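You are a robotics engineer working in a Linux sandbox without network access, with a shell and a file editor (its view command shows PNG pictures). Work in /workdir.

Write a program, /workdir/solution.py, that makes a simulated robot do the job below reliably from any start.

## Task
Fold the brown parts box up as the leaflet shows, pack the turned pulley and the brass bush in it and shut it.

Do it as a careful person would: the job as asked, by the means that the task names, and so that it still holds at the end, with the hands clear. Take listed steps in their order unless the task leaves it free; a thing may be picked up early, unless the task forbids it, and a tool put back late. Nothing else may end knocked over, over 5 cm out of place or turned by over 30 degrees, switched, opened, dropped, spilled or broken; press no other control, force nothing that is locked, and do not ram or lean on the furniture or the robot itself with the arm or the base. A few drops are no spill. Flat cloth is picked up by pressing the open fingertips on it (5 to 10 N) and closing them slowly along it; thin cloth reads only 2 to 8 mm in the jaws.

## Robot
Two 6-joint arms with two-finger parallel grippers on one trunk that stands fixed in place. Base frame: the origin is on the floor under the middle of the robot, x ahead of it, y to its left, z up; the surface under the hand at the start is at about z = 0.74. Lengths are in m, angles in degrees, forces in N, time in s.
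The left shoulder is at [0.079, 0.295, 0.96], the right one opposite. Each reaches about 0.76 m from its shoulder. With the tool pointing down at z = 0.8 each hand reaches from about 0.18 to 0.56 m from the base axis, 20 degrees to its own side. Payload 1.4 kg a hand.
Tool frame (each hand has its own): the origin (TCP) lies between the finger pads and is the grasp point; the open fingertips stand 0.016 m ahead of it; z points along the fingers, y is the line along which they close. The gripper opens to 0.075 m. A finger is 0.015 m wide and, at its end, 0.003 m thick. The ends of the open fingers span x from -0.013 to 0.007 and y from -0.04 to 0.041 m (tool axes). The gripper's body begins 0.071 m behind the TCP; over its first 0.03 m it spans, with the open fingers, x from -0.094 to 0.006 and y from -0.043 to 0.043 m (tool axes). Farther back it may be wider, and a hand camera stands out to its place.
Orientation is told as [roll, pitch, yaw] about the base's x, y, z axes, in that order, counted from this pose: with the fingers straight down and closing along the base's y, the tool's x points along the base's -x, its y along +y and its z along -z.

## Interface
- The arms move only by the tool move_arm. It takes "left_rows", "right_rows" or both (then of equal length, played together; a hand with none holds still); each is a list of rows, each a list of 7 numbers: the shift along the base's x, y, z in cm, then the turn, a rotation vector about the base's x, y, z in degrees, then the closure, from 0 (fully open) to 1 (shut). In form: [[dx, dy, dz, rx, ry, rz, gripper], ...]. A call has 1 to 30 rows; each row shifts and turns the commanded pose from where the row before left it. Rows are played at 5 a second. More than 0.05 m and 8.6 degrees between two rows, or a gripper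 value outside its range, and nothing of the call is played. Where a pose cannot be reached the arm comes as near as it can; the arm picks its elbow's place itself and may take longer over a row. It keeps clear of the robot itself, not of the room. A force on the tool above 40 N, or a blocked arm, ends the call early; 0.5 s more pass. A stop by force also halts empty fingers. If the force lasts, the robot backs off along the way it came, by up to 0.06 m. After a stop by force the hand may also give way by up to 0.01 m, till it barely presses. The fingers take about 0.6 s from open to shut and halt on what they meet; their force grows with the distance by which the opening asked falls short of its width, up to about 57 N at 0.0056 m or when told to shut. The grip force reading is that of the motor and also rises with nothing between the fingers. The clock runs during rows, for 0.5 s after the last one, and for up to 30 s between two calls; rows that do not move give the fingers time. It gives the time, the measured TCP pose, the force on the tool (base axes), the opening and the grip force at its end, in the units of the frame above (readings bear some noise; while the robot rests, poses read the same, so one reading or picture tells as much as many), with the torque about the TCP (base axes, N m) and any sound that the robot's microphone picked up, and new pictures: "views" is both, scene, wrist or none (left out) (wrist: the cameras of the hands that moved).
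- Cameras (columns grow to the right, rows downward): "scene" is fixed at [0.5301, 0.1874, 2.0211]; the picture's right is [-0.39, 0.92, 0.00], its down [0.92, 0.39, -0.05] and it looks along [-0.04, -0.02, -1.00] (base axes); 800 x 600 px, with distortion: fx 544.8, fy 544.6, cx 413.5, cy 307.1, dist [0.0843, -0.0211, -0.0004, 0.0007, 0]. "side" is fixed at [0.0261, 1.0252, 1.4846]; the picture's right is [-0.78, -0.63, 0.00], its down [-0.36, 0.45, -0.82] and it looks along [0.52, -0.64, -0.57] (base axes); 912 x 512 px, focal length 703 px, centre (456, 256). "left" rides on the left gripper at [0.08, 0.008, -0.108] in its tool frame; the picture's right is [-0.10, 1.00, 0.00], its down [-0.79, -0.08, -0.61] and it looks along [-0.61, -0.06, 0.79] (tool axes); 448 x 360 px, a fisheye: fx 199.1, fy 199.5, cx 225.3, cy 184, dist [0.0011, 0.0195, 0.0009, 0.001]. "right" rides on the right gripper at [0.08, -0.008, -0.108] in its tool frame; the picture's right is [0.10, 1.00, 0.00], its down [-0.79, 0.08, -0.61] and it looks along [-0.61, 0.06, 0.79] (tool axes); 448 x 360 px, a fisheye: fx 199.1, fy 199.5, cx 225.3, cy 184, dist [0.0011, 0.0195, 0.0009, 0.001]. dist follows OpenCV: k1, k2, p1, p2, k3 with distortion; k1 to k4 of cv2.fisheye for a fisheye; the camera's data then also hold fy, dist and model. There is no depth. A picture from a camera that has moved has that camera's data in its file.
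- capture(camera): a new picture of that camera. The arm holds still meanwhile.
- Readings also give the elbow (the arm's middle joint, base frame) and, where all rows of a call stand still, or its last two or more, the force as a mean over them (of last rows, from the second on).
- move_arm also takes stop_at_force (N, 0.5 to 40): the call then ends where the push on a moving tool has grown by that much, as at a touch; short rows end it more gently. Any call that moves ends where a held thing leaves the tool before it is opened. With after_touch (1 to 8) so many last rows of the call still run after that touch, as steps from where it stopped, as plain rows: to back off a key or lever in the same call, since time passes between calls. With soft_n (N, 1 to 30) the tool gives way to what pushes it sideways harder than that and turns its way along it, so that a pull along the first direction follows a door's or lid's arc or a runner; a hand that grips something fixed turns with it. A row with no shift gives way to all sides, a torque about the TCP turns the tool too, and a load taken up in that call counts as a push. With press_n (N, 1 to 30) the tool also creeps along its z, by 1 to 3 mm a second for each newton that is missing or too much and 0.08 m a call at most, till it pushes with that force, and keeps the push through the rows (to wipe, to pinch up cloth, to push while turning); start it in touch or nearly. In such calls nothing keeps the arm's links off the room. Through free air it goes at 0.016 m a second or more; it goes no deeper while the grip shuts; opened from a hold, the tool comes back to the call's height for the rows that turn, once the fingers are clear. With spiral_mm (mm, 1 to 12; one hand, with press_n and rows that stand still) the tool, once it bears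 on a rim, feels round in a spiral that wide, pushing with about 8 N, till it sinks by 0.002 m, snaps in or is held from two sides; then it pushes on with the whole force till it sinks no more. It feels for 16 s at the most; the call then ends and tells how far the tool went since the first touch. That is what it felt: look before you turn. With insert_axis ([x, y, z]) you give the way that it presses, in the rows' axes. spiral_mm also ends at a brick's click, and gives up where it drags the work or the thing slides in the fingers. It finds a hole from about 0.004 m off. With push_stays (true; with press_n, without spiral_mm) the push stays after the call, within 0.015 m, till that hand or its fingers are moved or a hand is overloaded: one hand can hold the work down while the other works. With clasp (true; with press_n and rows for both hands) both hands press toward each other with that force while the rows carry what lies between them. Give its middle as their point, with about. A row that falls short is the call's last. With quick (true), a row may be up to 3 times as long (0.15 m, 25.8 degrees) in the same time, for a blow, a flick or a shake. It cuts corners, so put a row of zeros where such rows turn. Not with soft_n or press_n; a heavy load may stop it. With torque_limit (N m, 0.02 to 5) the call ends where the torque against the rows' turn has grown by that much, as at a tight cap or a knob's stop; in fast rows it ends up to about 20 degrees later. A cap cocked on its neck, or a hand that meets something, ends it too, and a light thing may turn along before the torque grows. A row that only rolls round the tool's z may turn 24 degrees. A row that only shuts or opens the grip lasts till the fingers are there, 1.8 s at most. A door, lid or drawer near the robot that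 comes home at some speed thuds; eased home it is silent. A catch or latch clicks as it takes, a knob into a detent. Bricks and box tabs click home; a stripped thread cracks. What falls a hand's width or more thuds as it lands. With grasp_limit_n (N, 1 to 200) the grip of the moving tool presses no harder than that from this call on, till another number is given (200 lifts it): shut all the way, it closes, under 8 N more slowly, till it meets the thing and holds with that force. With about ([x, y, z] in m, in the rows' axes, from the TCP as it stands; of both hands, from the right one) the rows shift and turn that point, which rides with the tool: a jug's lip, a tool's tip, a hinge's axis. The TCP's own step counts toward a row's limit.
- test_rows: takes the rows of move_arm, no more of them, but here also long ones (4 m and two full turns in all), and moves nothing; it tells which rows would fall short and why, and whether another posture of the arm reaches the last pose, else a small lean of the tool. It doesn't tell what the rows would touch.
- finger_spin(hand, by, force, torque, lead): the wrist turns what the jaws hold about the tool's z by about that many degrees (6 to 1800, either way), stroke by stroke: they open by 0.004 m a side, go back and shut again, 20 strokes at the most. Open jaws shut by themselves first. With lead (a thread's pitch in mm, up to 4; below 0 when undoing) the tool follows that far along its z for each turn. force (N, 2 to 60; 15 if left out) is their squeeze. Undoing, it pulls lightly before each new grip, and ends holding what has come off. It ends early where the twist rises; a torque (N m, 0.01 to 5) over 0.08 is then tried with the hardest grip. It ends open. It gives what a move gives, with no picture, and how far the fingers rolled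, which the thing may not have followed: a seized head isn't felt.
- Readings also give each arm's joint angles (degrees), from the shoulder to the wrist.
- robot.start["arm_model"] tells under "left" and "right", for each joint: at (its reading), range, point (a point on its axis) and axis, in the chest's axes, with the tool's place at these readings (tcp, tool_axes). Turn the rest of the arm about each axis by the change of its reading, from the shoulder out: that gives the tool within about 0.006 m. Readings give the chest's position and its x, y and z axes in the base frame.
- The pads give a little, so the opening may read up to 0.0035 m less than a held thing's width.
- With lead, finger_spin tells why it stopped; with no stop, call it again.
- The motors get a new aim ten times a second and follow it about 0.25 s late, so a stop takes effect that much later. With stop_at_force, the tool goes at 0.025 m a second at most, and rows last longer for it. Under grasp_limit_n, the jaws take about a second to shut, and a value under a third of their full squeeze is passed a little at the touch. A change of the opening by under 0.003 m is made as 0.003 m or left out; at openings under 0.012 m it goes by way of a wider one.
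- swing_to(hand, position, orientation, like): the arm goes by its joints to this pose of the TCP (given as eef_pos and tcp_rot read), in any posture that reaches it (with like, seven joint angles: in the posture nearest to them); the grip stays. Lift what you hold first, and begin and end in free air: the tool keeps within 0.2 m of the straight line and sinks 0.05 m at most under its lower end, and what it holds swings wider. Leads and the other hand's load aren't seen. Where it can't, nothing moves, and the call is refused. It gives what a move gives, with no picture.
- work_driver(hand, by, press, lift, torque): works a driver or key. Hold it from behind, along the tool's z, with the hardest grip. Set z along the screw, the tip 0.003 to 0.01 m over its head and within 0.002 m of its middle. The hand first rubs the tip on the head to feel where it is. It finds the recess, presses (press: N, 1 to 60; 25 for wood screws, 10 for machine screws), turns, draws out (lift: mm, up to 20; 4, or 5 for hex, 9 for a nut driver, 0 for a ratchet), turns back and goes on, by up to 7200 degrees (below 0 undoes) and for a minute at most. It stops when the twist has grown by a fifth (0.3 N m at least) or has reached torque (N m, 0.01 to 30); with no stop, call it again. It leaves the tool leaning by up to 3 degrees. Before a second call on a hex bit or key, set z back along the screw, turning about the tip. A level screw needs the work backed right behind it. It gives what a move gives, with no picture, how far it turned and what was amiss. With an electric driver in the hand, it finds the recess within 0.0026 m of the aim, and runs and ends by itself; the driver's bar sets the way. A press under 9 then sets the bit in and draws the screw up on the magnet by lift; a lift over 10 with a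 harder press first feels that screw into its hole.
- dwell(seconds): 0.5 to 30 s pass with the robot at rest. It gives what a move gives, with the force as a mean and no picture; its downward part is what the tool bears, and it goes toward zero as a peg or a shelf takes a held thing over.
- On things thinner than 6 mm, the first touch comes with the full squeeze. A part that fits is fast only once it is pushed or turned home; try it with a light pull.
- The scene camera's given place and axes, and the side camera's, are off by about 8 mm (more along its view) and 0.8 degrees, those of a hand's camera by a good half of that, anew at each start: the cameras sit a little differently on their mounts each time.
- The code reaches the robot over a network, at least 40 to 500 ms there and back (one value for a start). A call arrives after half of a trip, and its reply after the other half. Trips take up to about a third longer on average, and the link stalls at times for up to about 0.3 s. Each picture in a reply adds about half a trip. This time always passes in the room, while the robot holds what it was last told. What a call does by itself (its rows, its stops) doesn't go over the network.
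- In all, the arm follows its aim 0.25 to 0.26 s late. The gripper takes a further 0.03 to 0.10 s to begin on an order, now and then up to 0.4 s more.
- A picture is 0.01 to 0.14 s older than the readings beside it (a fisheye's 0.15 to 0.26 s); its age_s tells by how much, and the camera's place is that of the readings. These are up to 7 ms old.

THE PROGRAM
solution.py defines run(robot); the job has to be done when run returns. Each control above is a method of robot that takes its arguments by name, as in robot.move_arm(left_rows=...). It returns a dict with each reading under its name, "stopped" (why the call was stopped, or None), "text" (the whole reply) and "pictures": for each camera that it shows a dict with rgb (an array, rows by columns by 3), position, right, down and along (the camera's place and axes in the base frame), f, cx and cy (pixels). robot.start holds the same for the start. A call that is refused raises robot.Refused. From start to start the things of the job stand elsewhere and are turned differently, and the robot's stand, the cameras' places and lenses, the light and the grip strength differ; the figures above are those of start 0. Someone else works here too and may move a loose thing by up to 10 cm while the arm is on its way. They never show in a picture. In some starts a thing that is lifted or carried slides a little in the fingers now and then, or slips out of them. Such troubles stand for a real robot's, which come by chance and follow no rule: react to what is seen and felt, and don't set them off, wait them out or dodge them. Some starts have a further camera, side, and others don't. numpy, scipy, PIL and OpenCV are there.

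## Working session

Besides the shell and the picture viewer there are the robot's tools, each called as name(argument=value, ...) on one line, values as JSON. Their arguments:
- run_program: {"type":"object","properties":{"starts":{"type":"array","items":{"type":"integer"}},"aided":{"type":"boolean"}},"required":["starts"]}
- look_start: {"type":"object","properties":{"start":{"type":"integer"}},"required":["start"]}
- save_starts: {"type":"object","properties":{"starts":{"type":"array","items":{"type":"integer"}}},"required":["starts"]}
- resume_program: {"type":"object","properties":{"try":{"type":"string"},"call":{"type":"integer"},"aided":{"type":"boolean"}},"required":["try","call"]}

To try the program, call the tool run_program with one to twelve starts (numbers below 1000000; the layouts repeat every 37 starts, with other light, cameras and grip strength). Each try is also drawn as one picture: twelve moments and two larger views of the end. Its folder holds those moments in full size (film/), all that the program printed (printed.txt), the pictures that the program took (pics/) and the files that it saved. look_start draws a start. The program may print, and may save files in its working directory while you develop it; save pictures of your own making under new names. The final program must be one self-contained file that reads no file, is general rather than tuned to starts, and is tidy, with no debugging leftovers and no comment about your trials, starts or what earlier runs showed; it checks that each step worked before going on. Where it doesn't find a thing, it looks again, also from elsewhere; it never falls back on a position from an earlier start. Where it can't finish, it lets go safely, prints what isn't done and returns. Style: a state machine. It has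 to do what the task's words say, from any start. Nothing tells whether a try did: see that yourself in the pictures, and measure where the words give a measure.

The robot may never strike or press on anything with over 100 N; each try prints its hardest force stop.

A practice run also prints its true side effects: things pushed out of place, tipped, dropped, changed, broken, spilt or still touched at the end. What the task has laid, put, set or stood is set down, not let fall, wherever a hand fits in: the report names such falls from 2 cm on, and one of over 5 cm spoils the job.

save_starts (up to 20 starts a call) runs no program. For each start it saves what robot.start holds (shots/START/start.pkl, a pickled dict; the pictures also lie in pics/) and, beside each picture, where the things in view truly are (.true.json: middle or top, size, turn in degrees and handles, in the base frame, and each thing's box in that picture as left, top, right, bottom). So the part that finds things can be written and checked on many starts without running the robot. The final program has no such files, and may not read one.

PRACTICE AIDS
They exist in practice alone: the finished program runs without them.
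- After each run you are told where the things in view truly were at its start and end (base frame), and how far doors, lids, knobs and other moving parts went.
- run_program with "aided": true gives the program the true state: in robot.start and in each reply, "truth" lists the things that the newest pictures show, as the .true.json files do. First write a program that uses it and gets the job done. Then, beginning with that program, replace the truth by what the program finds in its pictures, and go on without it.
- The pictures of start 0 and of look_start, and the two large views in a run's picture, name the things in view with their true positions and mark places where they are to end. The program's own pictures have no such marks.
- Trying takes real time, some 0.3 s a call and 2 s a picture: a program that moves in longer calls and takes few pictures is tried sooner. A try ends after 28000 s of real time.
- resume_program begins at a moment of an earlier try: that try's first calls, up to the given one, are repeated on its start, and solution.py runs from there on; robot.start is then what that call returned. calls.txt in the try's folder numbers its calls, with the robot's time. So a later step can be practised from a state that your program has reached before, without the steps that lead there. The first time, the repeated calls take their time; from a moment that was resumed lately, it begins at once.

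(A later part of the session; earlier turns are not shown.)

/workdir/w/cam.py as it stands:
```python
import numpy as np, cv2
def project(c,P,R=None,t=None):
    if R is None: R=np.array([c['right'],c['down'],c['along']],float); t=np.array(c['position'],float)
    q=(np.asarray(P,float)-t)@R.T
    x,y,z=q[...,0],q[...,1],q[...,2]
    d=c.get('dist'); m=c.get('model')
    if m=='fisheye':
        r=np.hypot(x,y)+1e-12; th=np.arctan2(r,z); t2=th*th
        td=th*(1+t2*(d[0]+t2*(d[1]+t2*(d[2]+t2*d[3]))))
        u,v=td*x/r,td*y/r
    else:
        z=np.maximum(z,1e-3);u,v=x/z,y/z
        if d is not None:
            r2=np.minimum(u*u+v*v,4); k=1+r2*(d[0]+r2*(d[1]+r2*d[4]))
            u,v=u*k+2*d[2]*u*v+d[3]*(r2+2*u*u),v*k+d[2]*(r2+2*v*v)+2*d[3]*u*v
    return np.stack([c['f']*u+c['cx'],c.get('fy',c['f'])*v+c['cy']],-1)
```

```bash
cd /workdir && ls runs | tail -5 && tail -5 runs/025_start10/calls.txt && cat solution.py
```

```text
021_start10
022_start10
023_start10
024_start10
025_start10
148 436.0 s move_arm
149 437.6 s move_arm
150 438.9 s move_arm
151 442.8 s move_arm
152 442.9 s capture
import sys,os
sys.path.insert(0,'/workdir/w')
from ops import *
def run(robot):
    g=load('019_start10/sides',robot)
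    for p,q in (((.46,-.23),(.44,-.37)),((.417,-.137),(.35,-.37))):
        pick(g,'right',p+g.off,tool(0)); put(g,'right',q,tool(0))
    carry(g,'right','rs',(127,0),(-1,0),{'rs':78},[(.385,0,D(-90))]); home(g,'right')
    for h,sx in (('right',1),('left',-1)):
        for sy in (-1,1):
            o=other(h); hold2(g,o,(-sx*70,-sy*100),head(g,o,0 if sx>0 else 180,20,0 if sx>0 else 180),18); tru(g)
            ear(g,h,sx,sy); tru(g); home(g,h); home(g,o)
    carry(g,'right','rs',(127,0),(-1,0),{'rs':78},[(.37,-.04,D(-90)),(.35,-.06,D(0))]); home(g,'right')
    g.ang();g.save('ears'); g.cap('side'); dump(g)
```

```bash
cd /workdir && cat w/core.py
```

```text
import numpy as np, cv2, pickle
from lib import rv,rx,ry,rz,rpy,R0,to_rpy,IDX
from cam import project
from fit import fit,camR,draw
np.set_printoptions(precision=1,suppress=True,linewidth=200)
SIDES=('left','right'); TABLE=0.74
import builtins,os
def print(*a):
    if os.path.basename(os.path.dirname(os.getcwd()))=='runs':
        with open('out.txt','a') as f: builtins.print(*a,file=f)
    else: builtins.print(*a)
def vr(R):
    w=np.array([R[2,1]-R[1,2],R[0,2]-R[2,0],R[1,0]-R[0,1]])/2; s=np.linalg.norm(w)
    if s<1e-3 and np.trace(R)<0: return cv2.Rodrigues(R)[0].ravel()
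    return w*np.arctan2(s,(np.trace(R)-1)/2)/s if s>1e-12 else w
def cross(a,b): return np.stack([a[...,1]*b[...,2]-a[...,2]*b[...,1],a[...,2]*b[...,0]-a[...,0]*b[...,2],a[...,0]*b[...,1]-a[...,1]*b[...,0]],-1)
def skew(v): return np.array([[0,-v[2],v[1]],[v[2],0,-v[0]],[-v[1],v[0],0]])
D=np.radians
# offsets 6, sag 3, backlash 6, camera turn 3, camera shift 3, base tilt 2, base shift 3, links 2
PRIOR=np.r_[D([1,1,1,2,2,2]),D([.1,.15,.6]),D([.1]*6),D([.45]*3),[.002,.002,.004],D([.6,.6]),[.002]*3,[.0015]*2]
MEAN=np.r_[np.zeros(6),D([.03,0,.4]),D([-.15,-.05,-.03,-.06,-.1,-.08]),np.zeros(13)]
NP=len(PRIOR)
STIFF=np.array([80,80,80,10,10,10.])
TIP=np.array([-0.002,0,0.016])
class Arm:
    point=TIP
    def __init__(s,side,start):
        m=start['arm_model'][side]; chest=np.array([0,0,0.96]); s.side=side
        s.at=D(np.array(m['at'])[IDX]); s.rng=D(np.array(m['range'])[IDX])
        s.pt=np.array(m['point'])[IDX]+chest; s.ax=np.array(m['axis'])[IDX]; s.ax/=np.linalg.norm(s.ax,axis=1)[:,None]
        s.p=np.array(m['tcp'])+chest; u,_,v=np.linalg.svd(np.array(m['tool_axes']).T); s.R=u@v
        s.th=MEAN.copy(); s.play=np.zeros(6); s.q=s.at.copy(); s.grip=0.
        s.read(start); s.aim=s.q.copy(); s.push=np.zeros(6); s.cmd=(np.array(start[side+'_eef_pos']),rpy(*start[side+'_tcp_rot']))
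        c=start['pictures'][side]; p,R=s.cmd
        s.camR=R.T@camR(c).T; s.camp=R.T@(c['position']-p)
        s.band=D([.35,1.2,.8,.75,.75,.62]); s.bias=D([.1,.15,.1,0,0,.1])
    def chain(s,q):
        R=np.eye(3);t=np.zeros(3);A=np.empty((6,3));P=np.empty((6,3))
        for i in range(6):
            A[i]=R@s.ax[i];P[i]=R@s.pt[i]+t
            R=R@rv(s.ax[i]*(q[i]-s.at[i])); t=P[i]-R@s.pt[i]
        return R@s.p+t,R@s.R,A,P
    @staticmethod
    def weight(R,A,P):
        c=np.array([(P[1]+P[2])/2,(P[2]+P[3])/2,P[4],P[5]+R[:,2]*.02]); m=np.array([1.2,1.,.45,1.1])*9.8
        return np.array([A[i]@(m[i-1:,None]*np.c_[P[i,1]-c[i-1:,1],c[i-1:,0]-P[i,0],np.zeros(5-i)]).sum(0) for i in (1,2,3)])
    def true(s,q,play=0,th=None):
        th=s.th if th is None else th
        _,R,A,P=s.chain(q); d=th[:6]+th[9:15]*play; d[1:4]+=th[6:9]*s.weight(R,A,P)
        p,R,A,P=s.chain(q+d)
        p=p+th[26]*(P[2]-P[1])/.264+th[27]*(P[3]-P[2])/.252
        B=rv([th[21],th[22],0])
        return B@(p-P[0])+P[0]+th[23:26],B@R,A,P
    def camera(s,q,play,th=None):
        th=s.th if th is None else th
        p,R,_,_=s.true(q,play,th)
        return p+R@(s.camp+th[18:21]),R@s.camR@rv(th[15:18])
    def solve(s,p,R,q,model=None,n=40):
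        model=model or s.true; q=q.copy()
        for _ in range(n):
            pp,RR,A,P=model(q); e=np.r_[p-pp,.2*vr(R@RR.T)]
            if e@e<1e-9: break
            J=np.vstack([cross(A,pp-P).T,.2*A.T])
            d=J.T@np.linalg.solve(J@J.T+2e-5*np.eye(6),e)
            q=np.clip(q+d*min(1,.4/np.abs(d).max()),s.rng[:,0]+.02,s.rng[:,1]-.02)
        return q,np.sqrt(e@e)
    def read(s,r):
        q=D(np.array(r[s.side+'_joint angles'])[IDX])
        q2,e=s.solve(np.array(r[s.side+'_eef_pos']),rpy(*r[s.side+'_tcp_rot']),q,s.chain,5)
        if np.abs(q2-q).max()<.02: q=q2
        s.play=np.clip(s.play+(q-s.q)/D(.25),-1,1); s.q=q
        s.force=np.array(r[s.side+'_contact_force']); s.opening=r[s.side+'_opening']
    def tip(s,q=None):
        p,R,_,_=s.true(s.q if q is None else q,s.play if q is None else 0); return p+R@s.point,R
    load=np.zeros(3)
    def path(s,wps,step,turn):
        """waypoints (tip, R, grip, step, force) -> joint steps"""
        q=s.aim; p,R=s.tip(q); g=s.grip; F=s.load; out=[]
        for wp in wps:
            p1,R1,g1,st,F1=(*wp,None,None,None,None)[:5]
            p1=p if p1 is None else np.array(p1,float); R1=R if R1 is None else R1; g=g if g1 is None else g1
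            F1=np.zeros(3) if F1 is None else np.array(F1,float); st=st or step
            w=vr(R1@R.T); n=int(max(1,np.ceil(np.linalg.norm(p1-p)/st-.01),np.ceil(np.linalg.norm(w)/D(turn)-.01),np.ceil(np.linalg.norm(F1-F)/4-.01)))
            for k in range(1,n+1):
                Rk=rv(w*k/n)@R; q,e=s.solve(p+(p1-p)*k/n-Rk@s.point,Rk,q)
                if e>.002 and k==n: print('!! reach',s.side,'%.1f'%(e*1e3),np.degrees(q))
                out.append((q,g,F+(F1-F)*k/n))
            p,R,F=p1,R1,F1
        return out
    def torque(s,q,F):
        p,R,A,P=s.chain(q); return cross(A,p+R@s.point-P)@F
    def row(s,q,g,F,ff=1):
        s.push=np.clip(s.push+(q-s.aim)/D(.1),-1,1)*ff; s.aim=q; s.grip=g; s.load=F
        p,R,_,_=s.chain(q+s.push*s.band-s.bias+s.torque(q,F)/STIFF)
        r=np.r_[(p-s.cmd[0])*100,np.degrees(vr(R@s.cmd[1].T))]; s.cmd=(p,R)
        return r
    def felt(s):
        """force that the tip exerts, from how far the joints trail their command"""
        p,R,A,P=s.chain(s.q); J=cross(A,p+R@s.point-P); W=1/(s.band*STIFF)
        tau=STIFF*(s.aim-s.q)+s.torque(s.aim,s.load)
        return np.linalg.lstsq(J*W[:,None],tau*W,rcond=None)[0]
class Rig:
    def __init__(s,robot):
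        s.r=robot; s.last=robot.start; s.arm={h:Arm(h,robot.start) for h in SIDES}; s.log=[]
        s.P=np.diag(np.r_[PRIOR,PRIOR,.02,.02,.05]**2); s.box=np.zeros(3); s.angles={}
    def __getstate__(s): return {k:v for k,v in s.__dict__.items() if k not in('r','log','last')}
    def save(s,name): pickle.dump(s,open(name+'.pkl','wb')); print('SAVED',name,s.last['time'])
    def B(s): return rz(np.degrees(s.box[2]))
    def W(s,x,y,z): return s.B()@np.array([x,y,z])/1e3+[s.box[0],s.box[1],TABLE]
    def toB(s,p): return s.B().T@(p-np.array([s.box[0],s.box[1],TABLE]))*1e3
    def play(s,paths,rest=0,views='none',ff=1,**k):
        n=max(len(p) for p in paths.values())+rest; rows={h:[] for h in paths}
        for i in range(n):
            st={h:p[min(i,len(p)-1)] for h,p in paths.items()}
            r={h:s.arm[h].row(*st[h],ff) for h in paths}
            m=int(max(1,*[np.ceil(max(np.linalg.norm(v[:3])/4.9,np.linalg.norm(v[3:])/8.5)) for v in r.values()]))
            for h in paths: rows[h]+=[[*map(float,r[h]/m),float(st[h][1])]]*m
        n=len(next(iter(rows.values())))
        for i in range(0,n,30):
            s.took(s.r.move_arm(**{h+'_rows':r[i:i+30] for h,r in rows.items()},views=views if i+30>=n else 'none',**k))
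            extra=[l for l in s.last['text'].split('\n') if not any(l.startswith(x) for x in('time','left_','right_','chest','left joints','right joints'))]
            if extra: print('   >>',s.last['time'],extra)
            if s.last['stopped']:
                print('STOP',s.last['stopped'])
                for h in paths:
                    a=s.arm[h]; a.aim=a.q.copy(); a.cmd=a.chain(a.q)[:2]; a.push[:]=0
                break
        return s.last
    def took(s,r):
        s.last=r
        for a in s.arm.values(): a.read(r)
        s.log.append(dict(r,arms={h:(a.q,a.aim,a.push.copy(),a.play,a.cmd) for h,a in s.arm.items()},box=s.box.copy()))
        s.truth(r)
    def truth(s,r):
        for t in r.get('truth',[]):
            n=t['name'].replace('brown parts box','').strip()
            if 'now' in t: s.angles[n]=t['now']
            elif n=='': s.tbox=t
    def move(s,left=None,right=None,step=.03,turn=7,**k):
        return s.play({h:s.arm[h].path(w,step,turn) for h,w in(('left',left),('right',right)) if w},**k)
    def go(s,h,wps,**k): return s.move(**{h:wps},**k)
    def cap(s,c):
        r=s.r.capture(camera=c); s.log.append(dict(r,arms={h:(a.q,a.aim,a.push.copy(),a.play,a.cmd) for h,a in s.arm.items()},box=s.box.copy())); s.truth(r); return r['pictures'][c]
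    def show(s,h,tag=''):
        a=s.arm[h]; p,R=a.tip(); pa,Ra=a.tip(a.aim)
        print(tag,h[0],'t',s.last['time'],'tip',s.toB(p),'err',s.B().T@(p-pa)*1e3,'felt',s.B().T@a.felt(),'F',s.B().T@a.force,'op',round(a.opening*1e3,1))
    def ang(s,tag=''):
        print(tag,'box',s.tbox['centre'],s.tbox['yaw'],s.tbox['tilt'],{''.join(w[0] for w in k.split()):round(v) for k,v in sorted(s.angles.items()) if abs(v)>.5})
    def predict(s,h,x):
        a=s.arm[h]; i=SIDES.index(h)*NP; t,R=a.camera(a.q,a.play,x[i:i+NP]); B=rz(np.degrees(x[-1]))
        return B.T@(t-[x[-3],x[-2],TABLE]),B.T@R
    def see(s,h,c,quiet=False):
        a=s.arm[h]; x=np.r_[s.arm['left'].th,s.arm['right'].th,s.box]
        t,R=s.predict(h,x); Rm,tm,info=fit(c,R.T,t); Rm=Rm.T
        if len(info['r'])<80 or np.median(np.abs(info['r']))>.4: print('bad fit',len(info['r'])); return False
        i=SIDES.index(h)*NP; idx=[*range(i,i+NP),-3,-2,-1]; H=np.zeros((6,len(x)))
        for k in idx:
            d=np.zeros(len(x)); d[k]=1e-5; t1,R1=s.predict(h,x+d); H[:,k]=np.r_[t1-t,vr(R.T@R1)]/1e-5
        e=np.r_[tm-t,vr(R.T@Rm)]; Jq=H[:,i:i+6]
        N=info['cov']*4+Jq@Jq.T*D(.06)**2+np.diag([3e-4]*3+[D(.05)]*3)**2
        S=H@s.P@H.T+N; K=s.P@H.T@np.linalg.inv(S); x=x+K@e; s.P=s.P-K@S@K.T
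        s.arm['left'].th,s.arm['right'].th,s.box=x[:NP],x[NP:2*NP],x[-3:]
        p=s.toB(a.tip()[0])/1e3
        if not quiet: print('see',h[0],len(info['r']),'innov at tip',(e[:3]+np.cross(R@e[3:],p-t))*1e3,np.degrees(e[3:]),'chi %.1f'%(e@np.linalg.solve(S,e)))
        return True
def tool(az,lean=0,spin=0,side=0):
    """fingers down, leaning so that they point `lean` deg toward azimuth az; spin about own z"""
    return rz(az)@rx(side)@ry(-lean)@rz(spin)@R0
def calibrate(g,h,n=8):
    a=g.arm[h]; sg=1 if h=='left' else -1
    V=[(0,0,.12,0,0,0),(-.04,.05,.07,-20,50,15),(-.04,-.05,.07,20,70,-15),(.03,.0,.05,25,-20,20),(.0,.05,.06,-10,-70,-20),(-.06,-.04,.04,15,-50,0),(0,0,.04,30,0,-20),(-.03,0,.03,0,20,20)]
    for dx,dy,z,lean,spin,side in V[:n]:
        p=np.array([g.box[0]+dx,g.box[1]+dy+sg*.03,TABLE+z]); az=np.degrees(np.arctan2(p[1]-sg*.3,p[0]-.06))
        r=g.go(h,[(p,tool(az,lean,spin,side),0)],rest=3,views='wrist'); g.see(h,r['pictures'][h]); g.show(h)
def park(g,h,grip=None):
    sg=1 if h=='left' else -1; p,R=g.arm[h].tip(g.arm[h].aim)
    g.go(h,[([p[0],p[1],max(p[2],.88)],None,None),([.27,sg*.3,.92],tool(0),grip)])
def load(path,robot):
    g=pickle.load(open('/workdir/runs/'+path+'.pkl','rb')); g.r=robot; g.last=robot.start; g.log=[]; return g
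def bt(g,az=90,lean=0,spin=0,side=0):
    """tool() in box axes"""
    return g.B()@tool(az,lean,spin,side)
def press(g,h,x,y,R,depth=12,z=3):
    g.go(h,[(g.W(x,y,z+40),R,1),(g.W(x,y,z+3),R,1,.012),(g.W(x,y,z-depth),R,1,.005)],rest=1); g.show(h,'press')

def finger(sign,grip): return TIP+[0,sign*.0376*(1-grip),0]
# name: parent, pivot (x,y), axis
HINGE={'ls':('',(-91.5,0),(0,1)),'rs':('',(91.5,0),(0,-1)),'lfe':('ls',(0,-58.3),(-1,0)),'rfe':('rs',(0,-58.3),(-1,0)),'lbe':('ls',(0,58.3),(1,0)),'rbe':('rs',(0,58.3),(1,0)),
 'fw':('',(0,-61.5),(-1,0)),'wt':('fw',(0,-119.6),(-1,0)),'iw':('wt',(0,-126.4),(-1,0)),'bw':('',(0,61.5),(1,0)),'l':('bw',(0,119.6),(1,0)),'llw':('l',(-87,0),(0,1)),'rlw':('l',(87,0),(0,-1)),'lf':('l',(0,232.5),(1,0))}
def on(n,P,A):
    P=np.array(P,float)
    while n:
        par,pv,ax=HINGE[n]; o=np.array([*pv,1.5]); P=(P-o)@rv(np.array([*ax,0.])*D(A.get(n,0))).T+o; n=par
    return P
def A(g): return {''.join(w[0] for w in k.split()):v for k,v in g.angles.items()}
def angle_at(n,p,r0,ang):
    """hinge angle at which a point lying like r0 on panel n points at p"""
    th=np.arange(0,200,.25); P=np.array([on(n,r0,dict(ang,**{n:t})) for t in th]); return th[np.argmin(np.linalg.norm(P-p,axis=1))]
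def dump(g,name='log'): pickle.dump([{k:v for k,v in r.items() if k not in('pictures',)} for r in g.log],open(name+'.pkl','wb'))

def wp(g,P,R=None,grip=None,step=None,F=(0,0,0)): return (g.W(*P),R,grip,step and step/1e3,g.B()@np.array(F,float))
def normal(n,ang): return on(n,(0,0,2.5),ang)-on(n,(0,0,1.5),ang)
def resync(g):
    """box pose from truth"""
    t=g.tbox; g.box[:2]=t['centre'][:2]
```

```bash
cd /workdir && cat w/ops.py; cat w/lib.py; cat w/o
```

```text
from core import *
Z=np.array([0,0,1.])
def other(h): return SIDES[h=='left']
def orient(g,h,u,lean,p=None,tilt=0,flip=None):
    """fingers close along u (box axes) and point `lean` deg toward -u; camera on the robot's side"""
    u=g.B()@np.array([*u[:2],0.]); t=np.cross(Z,u); sg=1 if h=='left' else -1
    rad=np.array([g.box[0]-.06,g.box[1]-.3*sg,0]) if p is None else np.array([p[0]-.06,p[1]-.3*sg,0])
    x=t if (t@rad<0)!=bool(flip) else -t
    R=np.column_stack([x,np.cross(-Z,x),-Z])
    return rv(u*D(tilt))@rv(t*D(lean))@R
def pad(R,g,u,grip):
    """tool point on the pad of the finger that lies toward +u"""
    return TIP+[0,np.sign(R[:,1]@g.B()@np.array([*u[:2],0.]))*.0376*(1-grip),0]
def up(g,h,z=110,grip=None):
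    a=g.arm[h]; p=g.toB(a.tip(a.aim)[0]); g.go(h,[wp(g,p,None,None),wp(g,(p[0],p[1],z),None,grip)])
def hold(g,h,P,u,lean=12,F=18,z=3):
    a=g.arm[h]; a.point=TIP; R=orient(g,h,u,lean,g.W(*P,0))
    g.go(h,[wp(g,(*P,100),R,1),wp(g,(*P,z+12),R,1,20),wp(g,(*P,z),R,1,5),wp(g,(*P,z),R,1,5,(0,0,-F))],rest=1); g.show(h,'hold')
def tru(g):
    P={'brown parts box':(0,0)}; T=g.tbox; old=g.box.copy(); g.box[:2]=T['centre'][:2]+g.off
    if abs((np.degrees(g.box[2])-T['yaw']+180)%360-180)>.7: g.box[2]=D(T['yaw'])
    print('   box moved',(g.box-old)*[1e3,1e3,57.3])
def poke(g,h,o,u,L,n,top=28,N=9,lean=15):
    a=g.arm[h]; o=np.array([*o,0.]); u=np.array([*u,0.]); R=orient(g,h,u,lean,g.W(*(o+u*L))); a.point=pad(R,g,u,.5)
    W=[wp(g,o+u*(L+10)+Z*90,R,.5),wp(g,o+u*(L+10)+Z*12,R,.5,20),wp(g,o+u*(L+7),R,.5,5),wp(g,o+u*(L+7),R,.5,5,-5*Z),wp(g,o+u*L,R,.5,4,-5*Z-2*u),wp(g,o+u*L,R,.5,4,-5*Z-N*u)]
    g.go(h,W); g.show(h,'bite')
    W=[]
    for t in np.linspace(0,top,8):
        d=u*np.cos(D(t))+Z*np.sin(D(t)); nn=Z*np.cos(D(t))-u*np.sin(D(t)); W.append(wp(g,o+d*L,R,.5,6,-N*d+nn*t/25))
    g.go(h,W,rest=1); g.show(h,'lift %.1f'%A(g).get(n,0)); g.took(g.r.dwell(seconds=5)); g.show(h,'held %.1f'%A(g).get(n,0))
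    g.go(h,[wp(g,o+d*L,R,.5,6,-4*d),wp(g,o+u*(L+3)+Z*10,R,.5,8,-1*u),wp(g,o+u*(L+12)+Z*3,R,.5,8)]); g.ang('poked')
def foldover(g,h,o,u,L,n,t0,t1,k=.15,lean=25,secs=8,s=10):
    a=g.arm[h]; o=np.array([*o,1.5]); u=np.array([*u,0.]); R=orient(g,h,u,lean,g.W(*(o+u*L))); a.point=pad(R,g,u,.5)
    def at(t,load=1,gap=0):
        d=u*np.cos(D(t))+Z*np.sin(D(t)); nn=Z*np.cos(D(t))-u*np.sin(D(t)); f=max(t,90-lean); P=o+d*L-nn*(1.5+gap)-s*(u*np.cos(D(f))+Z*np.sin(D(f)))
        P=P-nn*3*max(0,np.sin(D(t-90+lean)))
        P[2]=max(P[2],.5); return wp(g,P,R,.5,10,load*(nn*k*D(.4*t+8)/(L-s)*1e3-d*np.interp(t,[30,70],[2,0])))
    g.go(h,[wp(g,o+u*(L+10)-Z*.5,R,.5,8)]+[at(t) for t in np.linspace(t0,t1,int((t1-t0)/8))],rest=1); g.show(h,'fold %.1f'%A(g).get(n,0))
    g.took(g.r.dwell(seconds=secs)); top=A(g).get(n,0)
    g.go(h,[at(t,0) for t in np.linspace(t1,.6*t1-14,6)]); p=g.toB(a.tip(a.aim)[0]); g.go(h,[wp(g,p+(u*np.sin(D(lean))+Z*np.cos(D(lean)))*60,R,.5)]); g.ang('folded from %.1f'%top)

def dirn(n,v,ang): return on(n,np.array(v,float),ang)-on(n,np.zeros(3),ang)
def grasp(g,n,P,along,ang,sign):
    """tool pose for pads on both faces of panel n at flat point P, fingers pointing along flat direction `along`"""
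    z=g.B()@dirn(n,(*along,0),ang); y=sign*g.B()@dirn(n,Z,ang)
    return on(n,(*P,1.5),ang),np.column_stack([np.cross(y,z),y,z])
def roll6(g,h,P,R):
    """wrist roll that a pose needs, unlimited"""
    p=g.W(*P); sg=1 if h=='left' else -1; a=g.arm[h]; az=np.degrees(np.arctan2(p[1]-.3*sg,p[0]-.06))
    return (np.degrees(np.arctan2(-R[1,0],-R[0,0]))-az+180)%360-180
def ear(g,h,sx,sy,top=142,secs=8,r=38,side=84):
    a=g.arm[h]; n='lr'[sx>0]+'fb'[sy>0]+'e'; a.point=TIP; now=0
    def at(t,sign,w,lift=0,s=side):
        P,R=grasp(g,n,(sx*(127+lift),sy*(58.3+r)),(-sx,0),{n:t,n[0]+'s':s},sign); return P,R,1-w/75.2
    for stage in range(2):
        best=None
        for sign in (1,-1):
            j=[roll6(g,h,*at(t,sign,0)[:2]) for t in range(int(now),top+1,2)]
            ok=np.cumprod(np.abs(j)<108).sum()
            if best is None or ok>best[0]: best=(ok,sign)
        sign=best[1]; end=min(top,now+2*best[0]); P,R,gr=at(now,sign,40,50,78)
        g.go(h,turn_to(g,h,P,R,gr)+[wp(g,*at(now,sign,40,0,78),15)],turn=8); g.go(h,[wp(g,*at(now,sign,0,0,78))]); g.show(h,'pinch')
        g.go(h,[wp(g,*at(t,sign,0),15) for t in np.linspace(now,end,int((end-now)/7)+2)],rest=1); g.show(h,'ear %.1f side %.1f'%(A(g).get(n,0),A(g)[n[0]+'s']))
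        g.took(g.r.dwell(seconds=secs if end==top else 5)); t=A(g).get(n,0); now=.65*(end-12)
        g.go(h,[wp(g,*at(t,sign,0),15) for t in np.linspace(end,now,int((end-now)/7)+2)]); g.go(h,[wp(g,*at(now,sign,25))]); g.go(h,[wp(g,*at(now,sign,25,50))]); g.ang('ear from %.1f'%t)
        if end==top: break
SPH=np.array([[-.002,0,.008,.006],[-.037,.01,-.043,.005],[-.037,-.01,-.043,.005],[.006,.066,-.072,.006],[.006,-.066,-.072,.006],[-.087,.056,-.066,.01],[-.087,-.056,-.066,.01],[-.048,.043,-.09,.007],[-.048,-.043,-.09,.007],[-.045,0,-.155,.032],[.093,0,-.126,.009],[.037,0,-.123,.006],[-.045,0,-.175,.034],[-.097,0,-.112,.006]])
RAD=np.r_[SPH[:,3],.035,.05,.025,.025,.025]
def balls(a,q):
    p,R,_,P=a.chain(q); f=P[3]-P[2]; e=(P[4]-P[3])/.084; y=np.cross(f,Z); n=np.cross(e,y/np.linalg.norm(y))
    return np.vstack([p+SPH[:,:3]@R.T,P[4]+.01*e-.026*n,P[3]+.009*e,P[3]-.15*f,P[3]-.3*f,P[3]-.5*f])
def clear(g,Q):
    B={h:balls(g.arm[h],Q.get(h,g.arm[h].aim)) for h in SIDES}
    d=(np.linalg.norm(B['left'][:,None]-B['right'],axis=2)-RAD[:,None]-RAD).min()
    return d,min((np.hypot(np.maximum(C[:,0]-.158,0),np.maximum(C[:,2]-.889,0))-RAD).min() for C in B.values())
_play=Rig.play
def play(s,paths,*a,**k):
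    n=max(len(p) for p in paths.values()); c=np.array([clear(s,{h:p[min(i,len(p)-1)][0] for h,p in paths.items()}) for i in range(n)]).min(0)
    if c.min()<.012: print('!! clearance',c*1e3)
    r=_play(s,paths,*a,**k)
    if 'out of reach' in r['text']: raise RuntimeError('short')
    return r
Rig.play=play
def head(g,h,psi,lean=0,toward=0):
    """heading psi, fingers pointing lean deg toward azimuth `toward` (both in box axes, deg from X)"""
    t=np.array([np.sin(D(toward)),-np.cos(D(toward)),0]); return g.B()@rv(t*D(lean))@rz(psi)@R0
def turn_to(g,h,P,R,grip=None):
    a=g.arm[h]; p,R0_=a.tip(a.aim); j0=roll6(g,h,g.toB(p),R0_); j1=roll6(g,h,P,R)
    return ([wp(g,(g.toB(p)+P)/2,rz(-(j1-j0)/2)@R,grip)] if abs(j1-j0)>110 else [])+[wp(g,P,R,grip)]
def hold2(g,h,P,R,F=18,z=3):
    a=g.arm[h]; a.point=TIP
    g.go(h,turn_to(g,h,(*P,110),R,1)+[wp(g,(*P,z+12),R,1,20),wp(g,(*P,z),R,1,5),wp(g,(*P,z),R,1,5,(0,0,-F))],rest=1,turn=8); g.show(h,'hold')
def pick(g,h,p,R,z=.004):
    a=g.arm[h]; a.point=TIP; p=np.array([p[0],p[1],TABLE+z])
    g.go(h,[(p+Z*.1,R,0),(p+Z*.03,R,0,.02),(p,R,0,.008)],rest=1); g.go(h,[(p,R,1)]); print('pick',a.opening); g.go(h,[(p+Z*.1,R,1,.015)])
def put(g,h,p,R,z=.004):
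    a=g.arm[h]; p=np.array([p[0],p[1],TABLE+z]); w=1-(a.opening+.012)/.0752
    g.go(h,[(p+Z*.1,R,1),(p+Z*.02,R,1,.02),(p,R,1,.005)],rest=1); g.go(h,[(p,R,w)]); g.go(h,[(p+Z*.1,R,w,.015)])
def carry(g,h,n,P,along,ang,path):
    a=g.arm[h]; a.point=TIP; old=g.box.copy(); best=None
    for sign in (1,-1):
        j=[]
        for b in [old]+path: g.box=np.array(b); j.append(abs(roll6(g,h,*grasp(g,n,P,along,ang,sign))))
        if best is None or max(j)<best[0]: best=(max(j),sign)
    g.box=old; T,R=grasp(g,n,P,along,ang,best[1]); back=-g.B().T@R[:,2]
    g.go(h,turn_to(g,h,T+back*60,R,.45)+[wp(g,T,R,.45,15)],turn=8); g.go(h,[wp(g,T,R,1)]); g.show(h,'carry'); W=[]
    for b0,b1 in zip([old]+path,path):
        b0,b1=np.array(b0),np.array(b1)
        for t in np.linspace(0,1,int(max(np.linalg.norm((b1-b0)[:2])/.015,abs(b1[2]-b0[2])/D(4)))+2)[1:]:
            g.box=b0+(b1-b0)*t; T,R=grasp(g,n,P,along,ang,best[1]); W.append(wp(g,T+Z,R,1))
    g.go(h,W,rest=1); g.go(h,[wp(g,T,R,.7)]); g.go(h,[wp(g,T+back*60,R,.7,15)]); tru(g)
def ik(g,h,p,R):
    a=g.arm[h]; sg=1 if h=='left' else -1; w=p-.2*R[:,2]-.044*R[:,0]; az=np.arctan2(w[1]-.3*sg,w[0]-.06)
    j=(np.arctan2(-R[1,0],-R[0,0])-az+np.pi)%(2*np.pi)-np.pi
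    q=np.array([-sg*az,D(45),D(90),D(45),D(90),np.clip(sg*j,-2,2)]); return a.solve(p-R@a.point,R,q,n=80)
def fly(g,h,p,R,grip=None,**k):
    a=g.arm[h]; q,e=ik(g,h,np.array(p,float),R)
    if e>.002: print('!! fly',h,e,np.degrees(q))
    n=int(np.abs(q-a.aim).max()/D(6))+2; q0=a.aim; grip=a.grip if grip is None else grip
    return g.play({h:[(q0+(q-q0)*t,grip,np.zeros(3)) for t in np.linspace(0,1,n)[1:]]},**k)
def turn_to(g,h,P,R,grip=None):
    P=np.array(P,float); fly(g,h,g.W(P[0],P[1],max(P[2],110)),R,grip); return [wp(g,P,R,grip)]
def home(g,h):
    up(g,h,max(120,g.toB(g.arm[h].tip()[0])[2])); g.arm[h].point=TIP; fly(g,h,(.3,.28 if h=='left' else -.28,.9),tool(0))
import numpy as np, cv2, pickle
from scipy.spatial.transform import Rotation as Rot
from cam import project
R0=np.diag([-1.,1,-1])
def rv(v): return cv2.Rodrigues(np.asarray(v,float))[0]
def vr(R): return Rot.from_matrix(R).as_rotvec()
def rx(a): return rv([np.radians(a),0,0])
def ry(a): return rv([0,np.radians(a),0])
def rz(a): return rv([0,0,np.radians(a)])
def rpy(r,p,y): return rz(y)@ry(p)@rx(r)@R0
def to_rpy(R): return Rot.from_matrix(R@R0).as_euler('xyz',degrees=True)
IDX=[0,1,3,4,5,6]
class Kin:
    def __init__(s,m,chest):
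        s.at=np.radians(np.array(m['at'])[IDX]); s.rng=np.radians(np.array(m['range'])[IDX])
        s.pt=np.array(m['point'])[IDX]+chest; s.ax=np.array(m['axis'])[IDX]; s.ax/=np.linalg.norm(s.ax,axis=1)[:,None]
        s.p=np.array(m['tcp'])+chest; u,_,v=np.linalg.svd(np.array(m['tool_axes']).T); s.R=u@v
    def fk(s,q,full=False):
        R=np.eye(3);t=np.zeros(3);A=[];P=[]
        for i in range(6):
            A.append(R@s.ax[i]);P.append(R@s.pt[i]+t)
            r=rv(s.ax[i]*(q[i]-s.at[i])); t=t+R@(s.pt[i]-r@s.pt[i]); R=R@r
        p=R@s.p+t
        if full: return p,R@s.R,np.array(A),np.array(P)
        return p,R@s.R
    def jac(s,q):
        p,R,A,P=s.fk(q,True)
        return p,R,np.vstack([np.cross(A,p-P).T,A.T])
    def ik(s,p,R,q=None,n=60):
        q=(s.at if q is None else q).copy()
        for _ in range(n):
            pp,RR,J=s.jac(q); e=np.r_[p-pp,0.2*cv2.Rodrigues(R@RR.T)[0].ravel()]
            if np.linalg.norm(e)<1e-5: break
            J[3:]*=0.2
            d=J.T@np.linalg.solve(J@J.T+1e-4*np.eye(6),e); d*=min(1,0.4/np.abs(d).max())
            q=np.clip(q+d,s.rng[:,0],s.rng[:,1])
        return q,np.linalg.norm(e)
class Bot:
    def __init__(s,robot,model=None):
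        s.r=robot; s.last=robot.start; s.log=[]
        s.cmd={h:[*s.pose(h),0.0] for h in ('left','right')}
        m=model or robot.start['arm_model']
        s.kin={h:Kin(m[h],np.array([0,0,0.96])) for h in m}
    def pose(s,h): return np.array(s.last[h+'_eef_pos']),rpy(*s.last[h+'_tcp_rot'])
    def q(s,h): return np.radians(np.array(s.last[h+'_joint angles'])[IDX])
    def rows(s,h,wps,step=0.03,turn=8):
        p,R,g=s.cmd[h]; out=[]
        for (p1,R1,g1) in wps:
            p1=p if p1 is None else np.array(p1,float); R1=R if R1 is None else R1; g1=g if g1 is None else g1
            w=np.degrees(vr(R1@R.T)); n=int(max(1,np.ceil(np.linalg.norm(p1-p)/step),np.ceil(np.linalg.norm(w)/turn)))
            out+=[[*((p1-p)*100/n),*(w/n),g1]]*n
            p,R,g=p1,R1,g1
        s.cmd[h]=[p,R,g]
        return [[float(x) for x in r] for r in out]
    def move(s,left=None,right=None,step=0.03,turn=8,views='none',**k):
        rows={h:s.rows(h,w,step,turn) for h,w in (('left',left),('right',right)) if w}
        n=max(len(r) for r in rows.values())
        for h,r in rows.items(): r+=[[0,0,0,0,0,0,r[-1][6]]]*(n-len(r))
        for i in range(0,n,30):
            s.last=s.r.move_arm(**{h+'_rows':r[i:i+30] for h,r in rows.items()},views=views if i+30>=n else 'none',**k)
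            s.last['cmd']={h:list(c) for h,c in s.cmd.items()}; s.last['rows']={h:r[i:i+30] for h,r in rows.items()}; s.log.append(s.last)
            if s.last['stopped']: print('STOP',s.last['stopped']); break
        return s.last
    def cap(s,c):
        r=s.r.capture(camera=c); s.log.append(r); return r
    def show(s,h,tag=''):
        p,R=s.pose(h); c=s.cmd[h]
        print(tag,h,'t',s.last['time'],'p',p,'err mm',np.round((p-c[0])*1000,1),'deg',np.round(np.degrees(vr(R@c[1].T)),1),'F',s.last[h+'_contact_force'],'op',s.last[h+'_opening'])
#!/bin/bash
cd /workdir; for d in $(ls -d runs/* | tail -${1:-1}); do echo "== $d"; cut -c1-210 $d/out.txt; tail -8 $d/printed.txt; done; date
```

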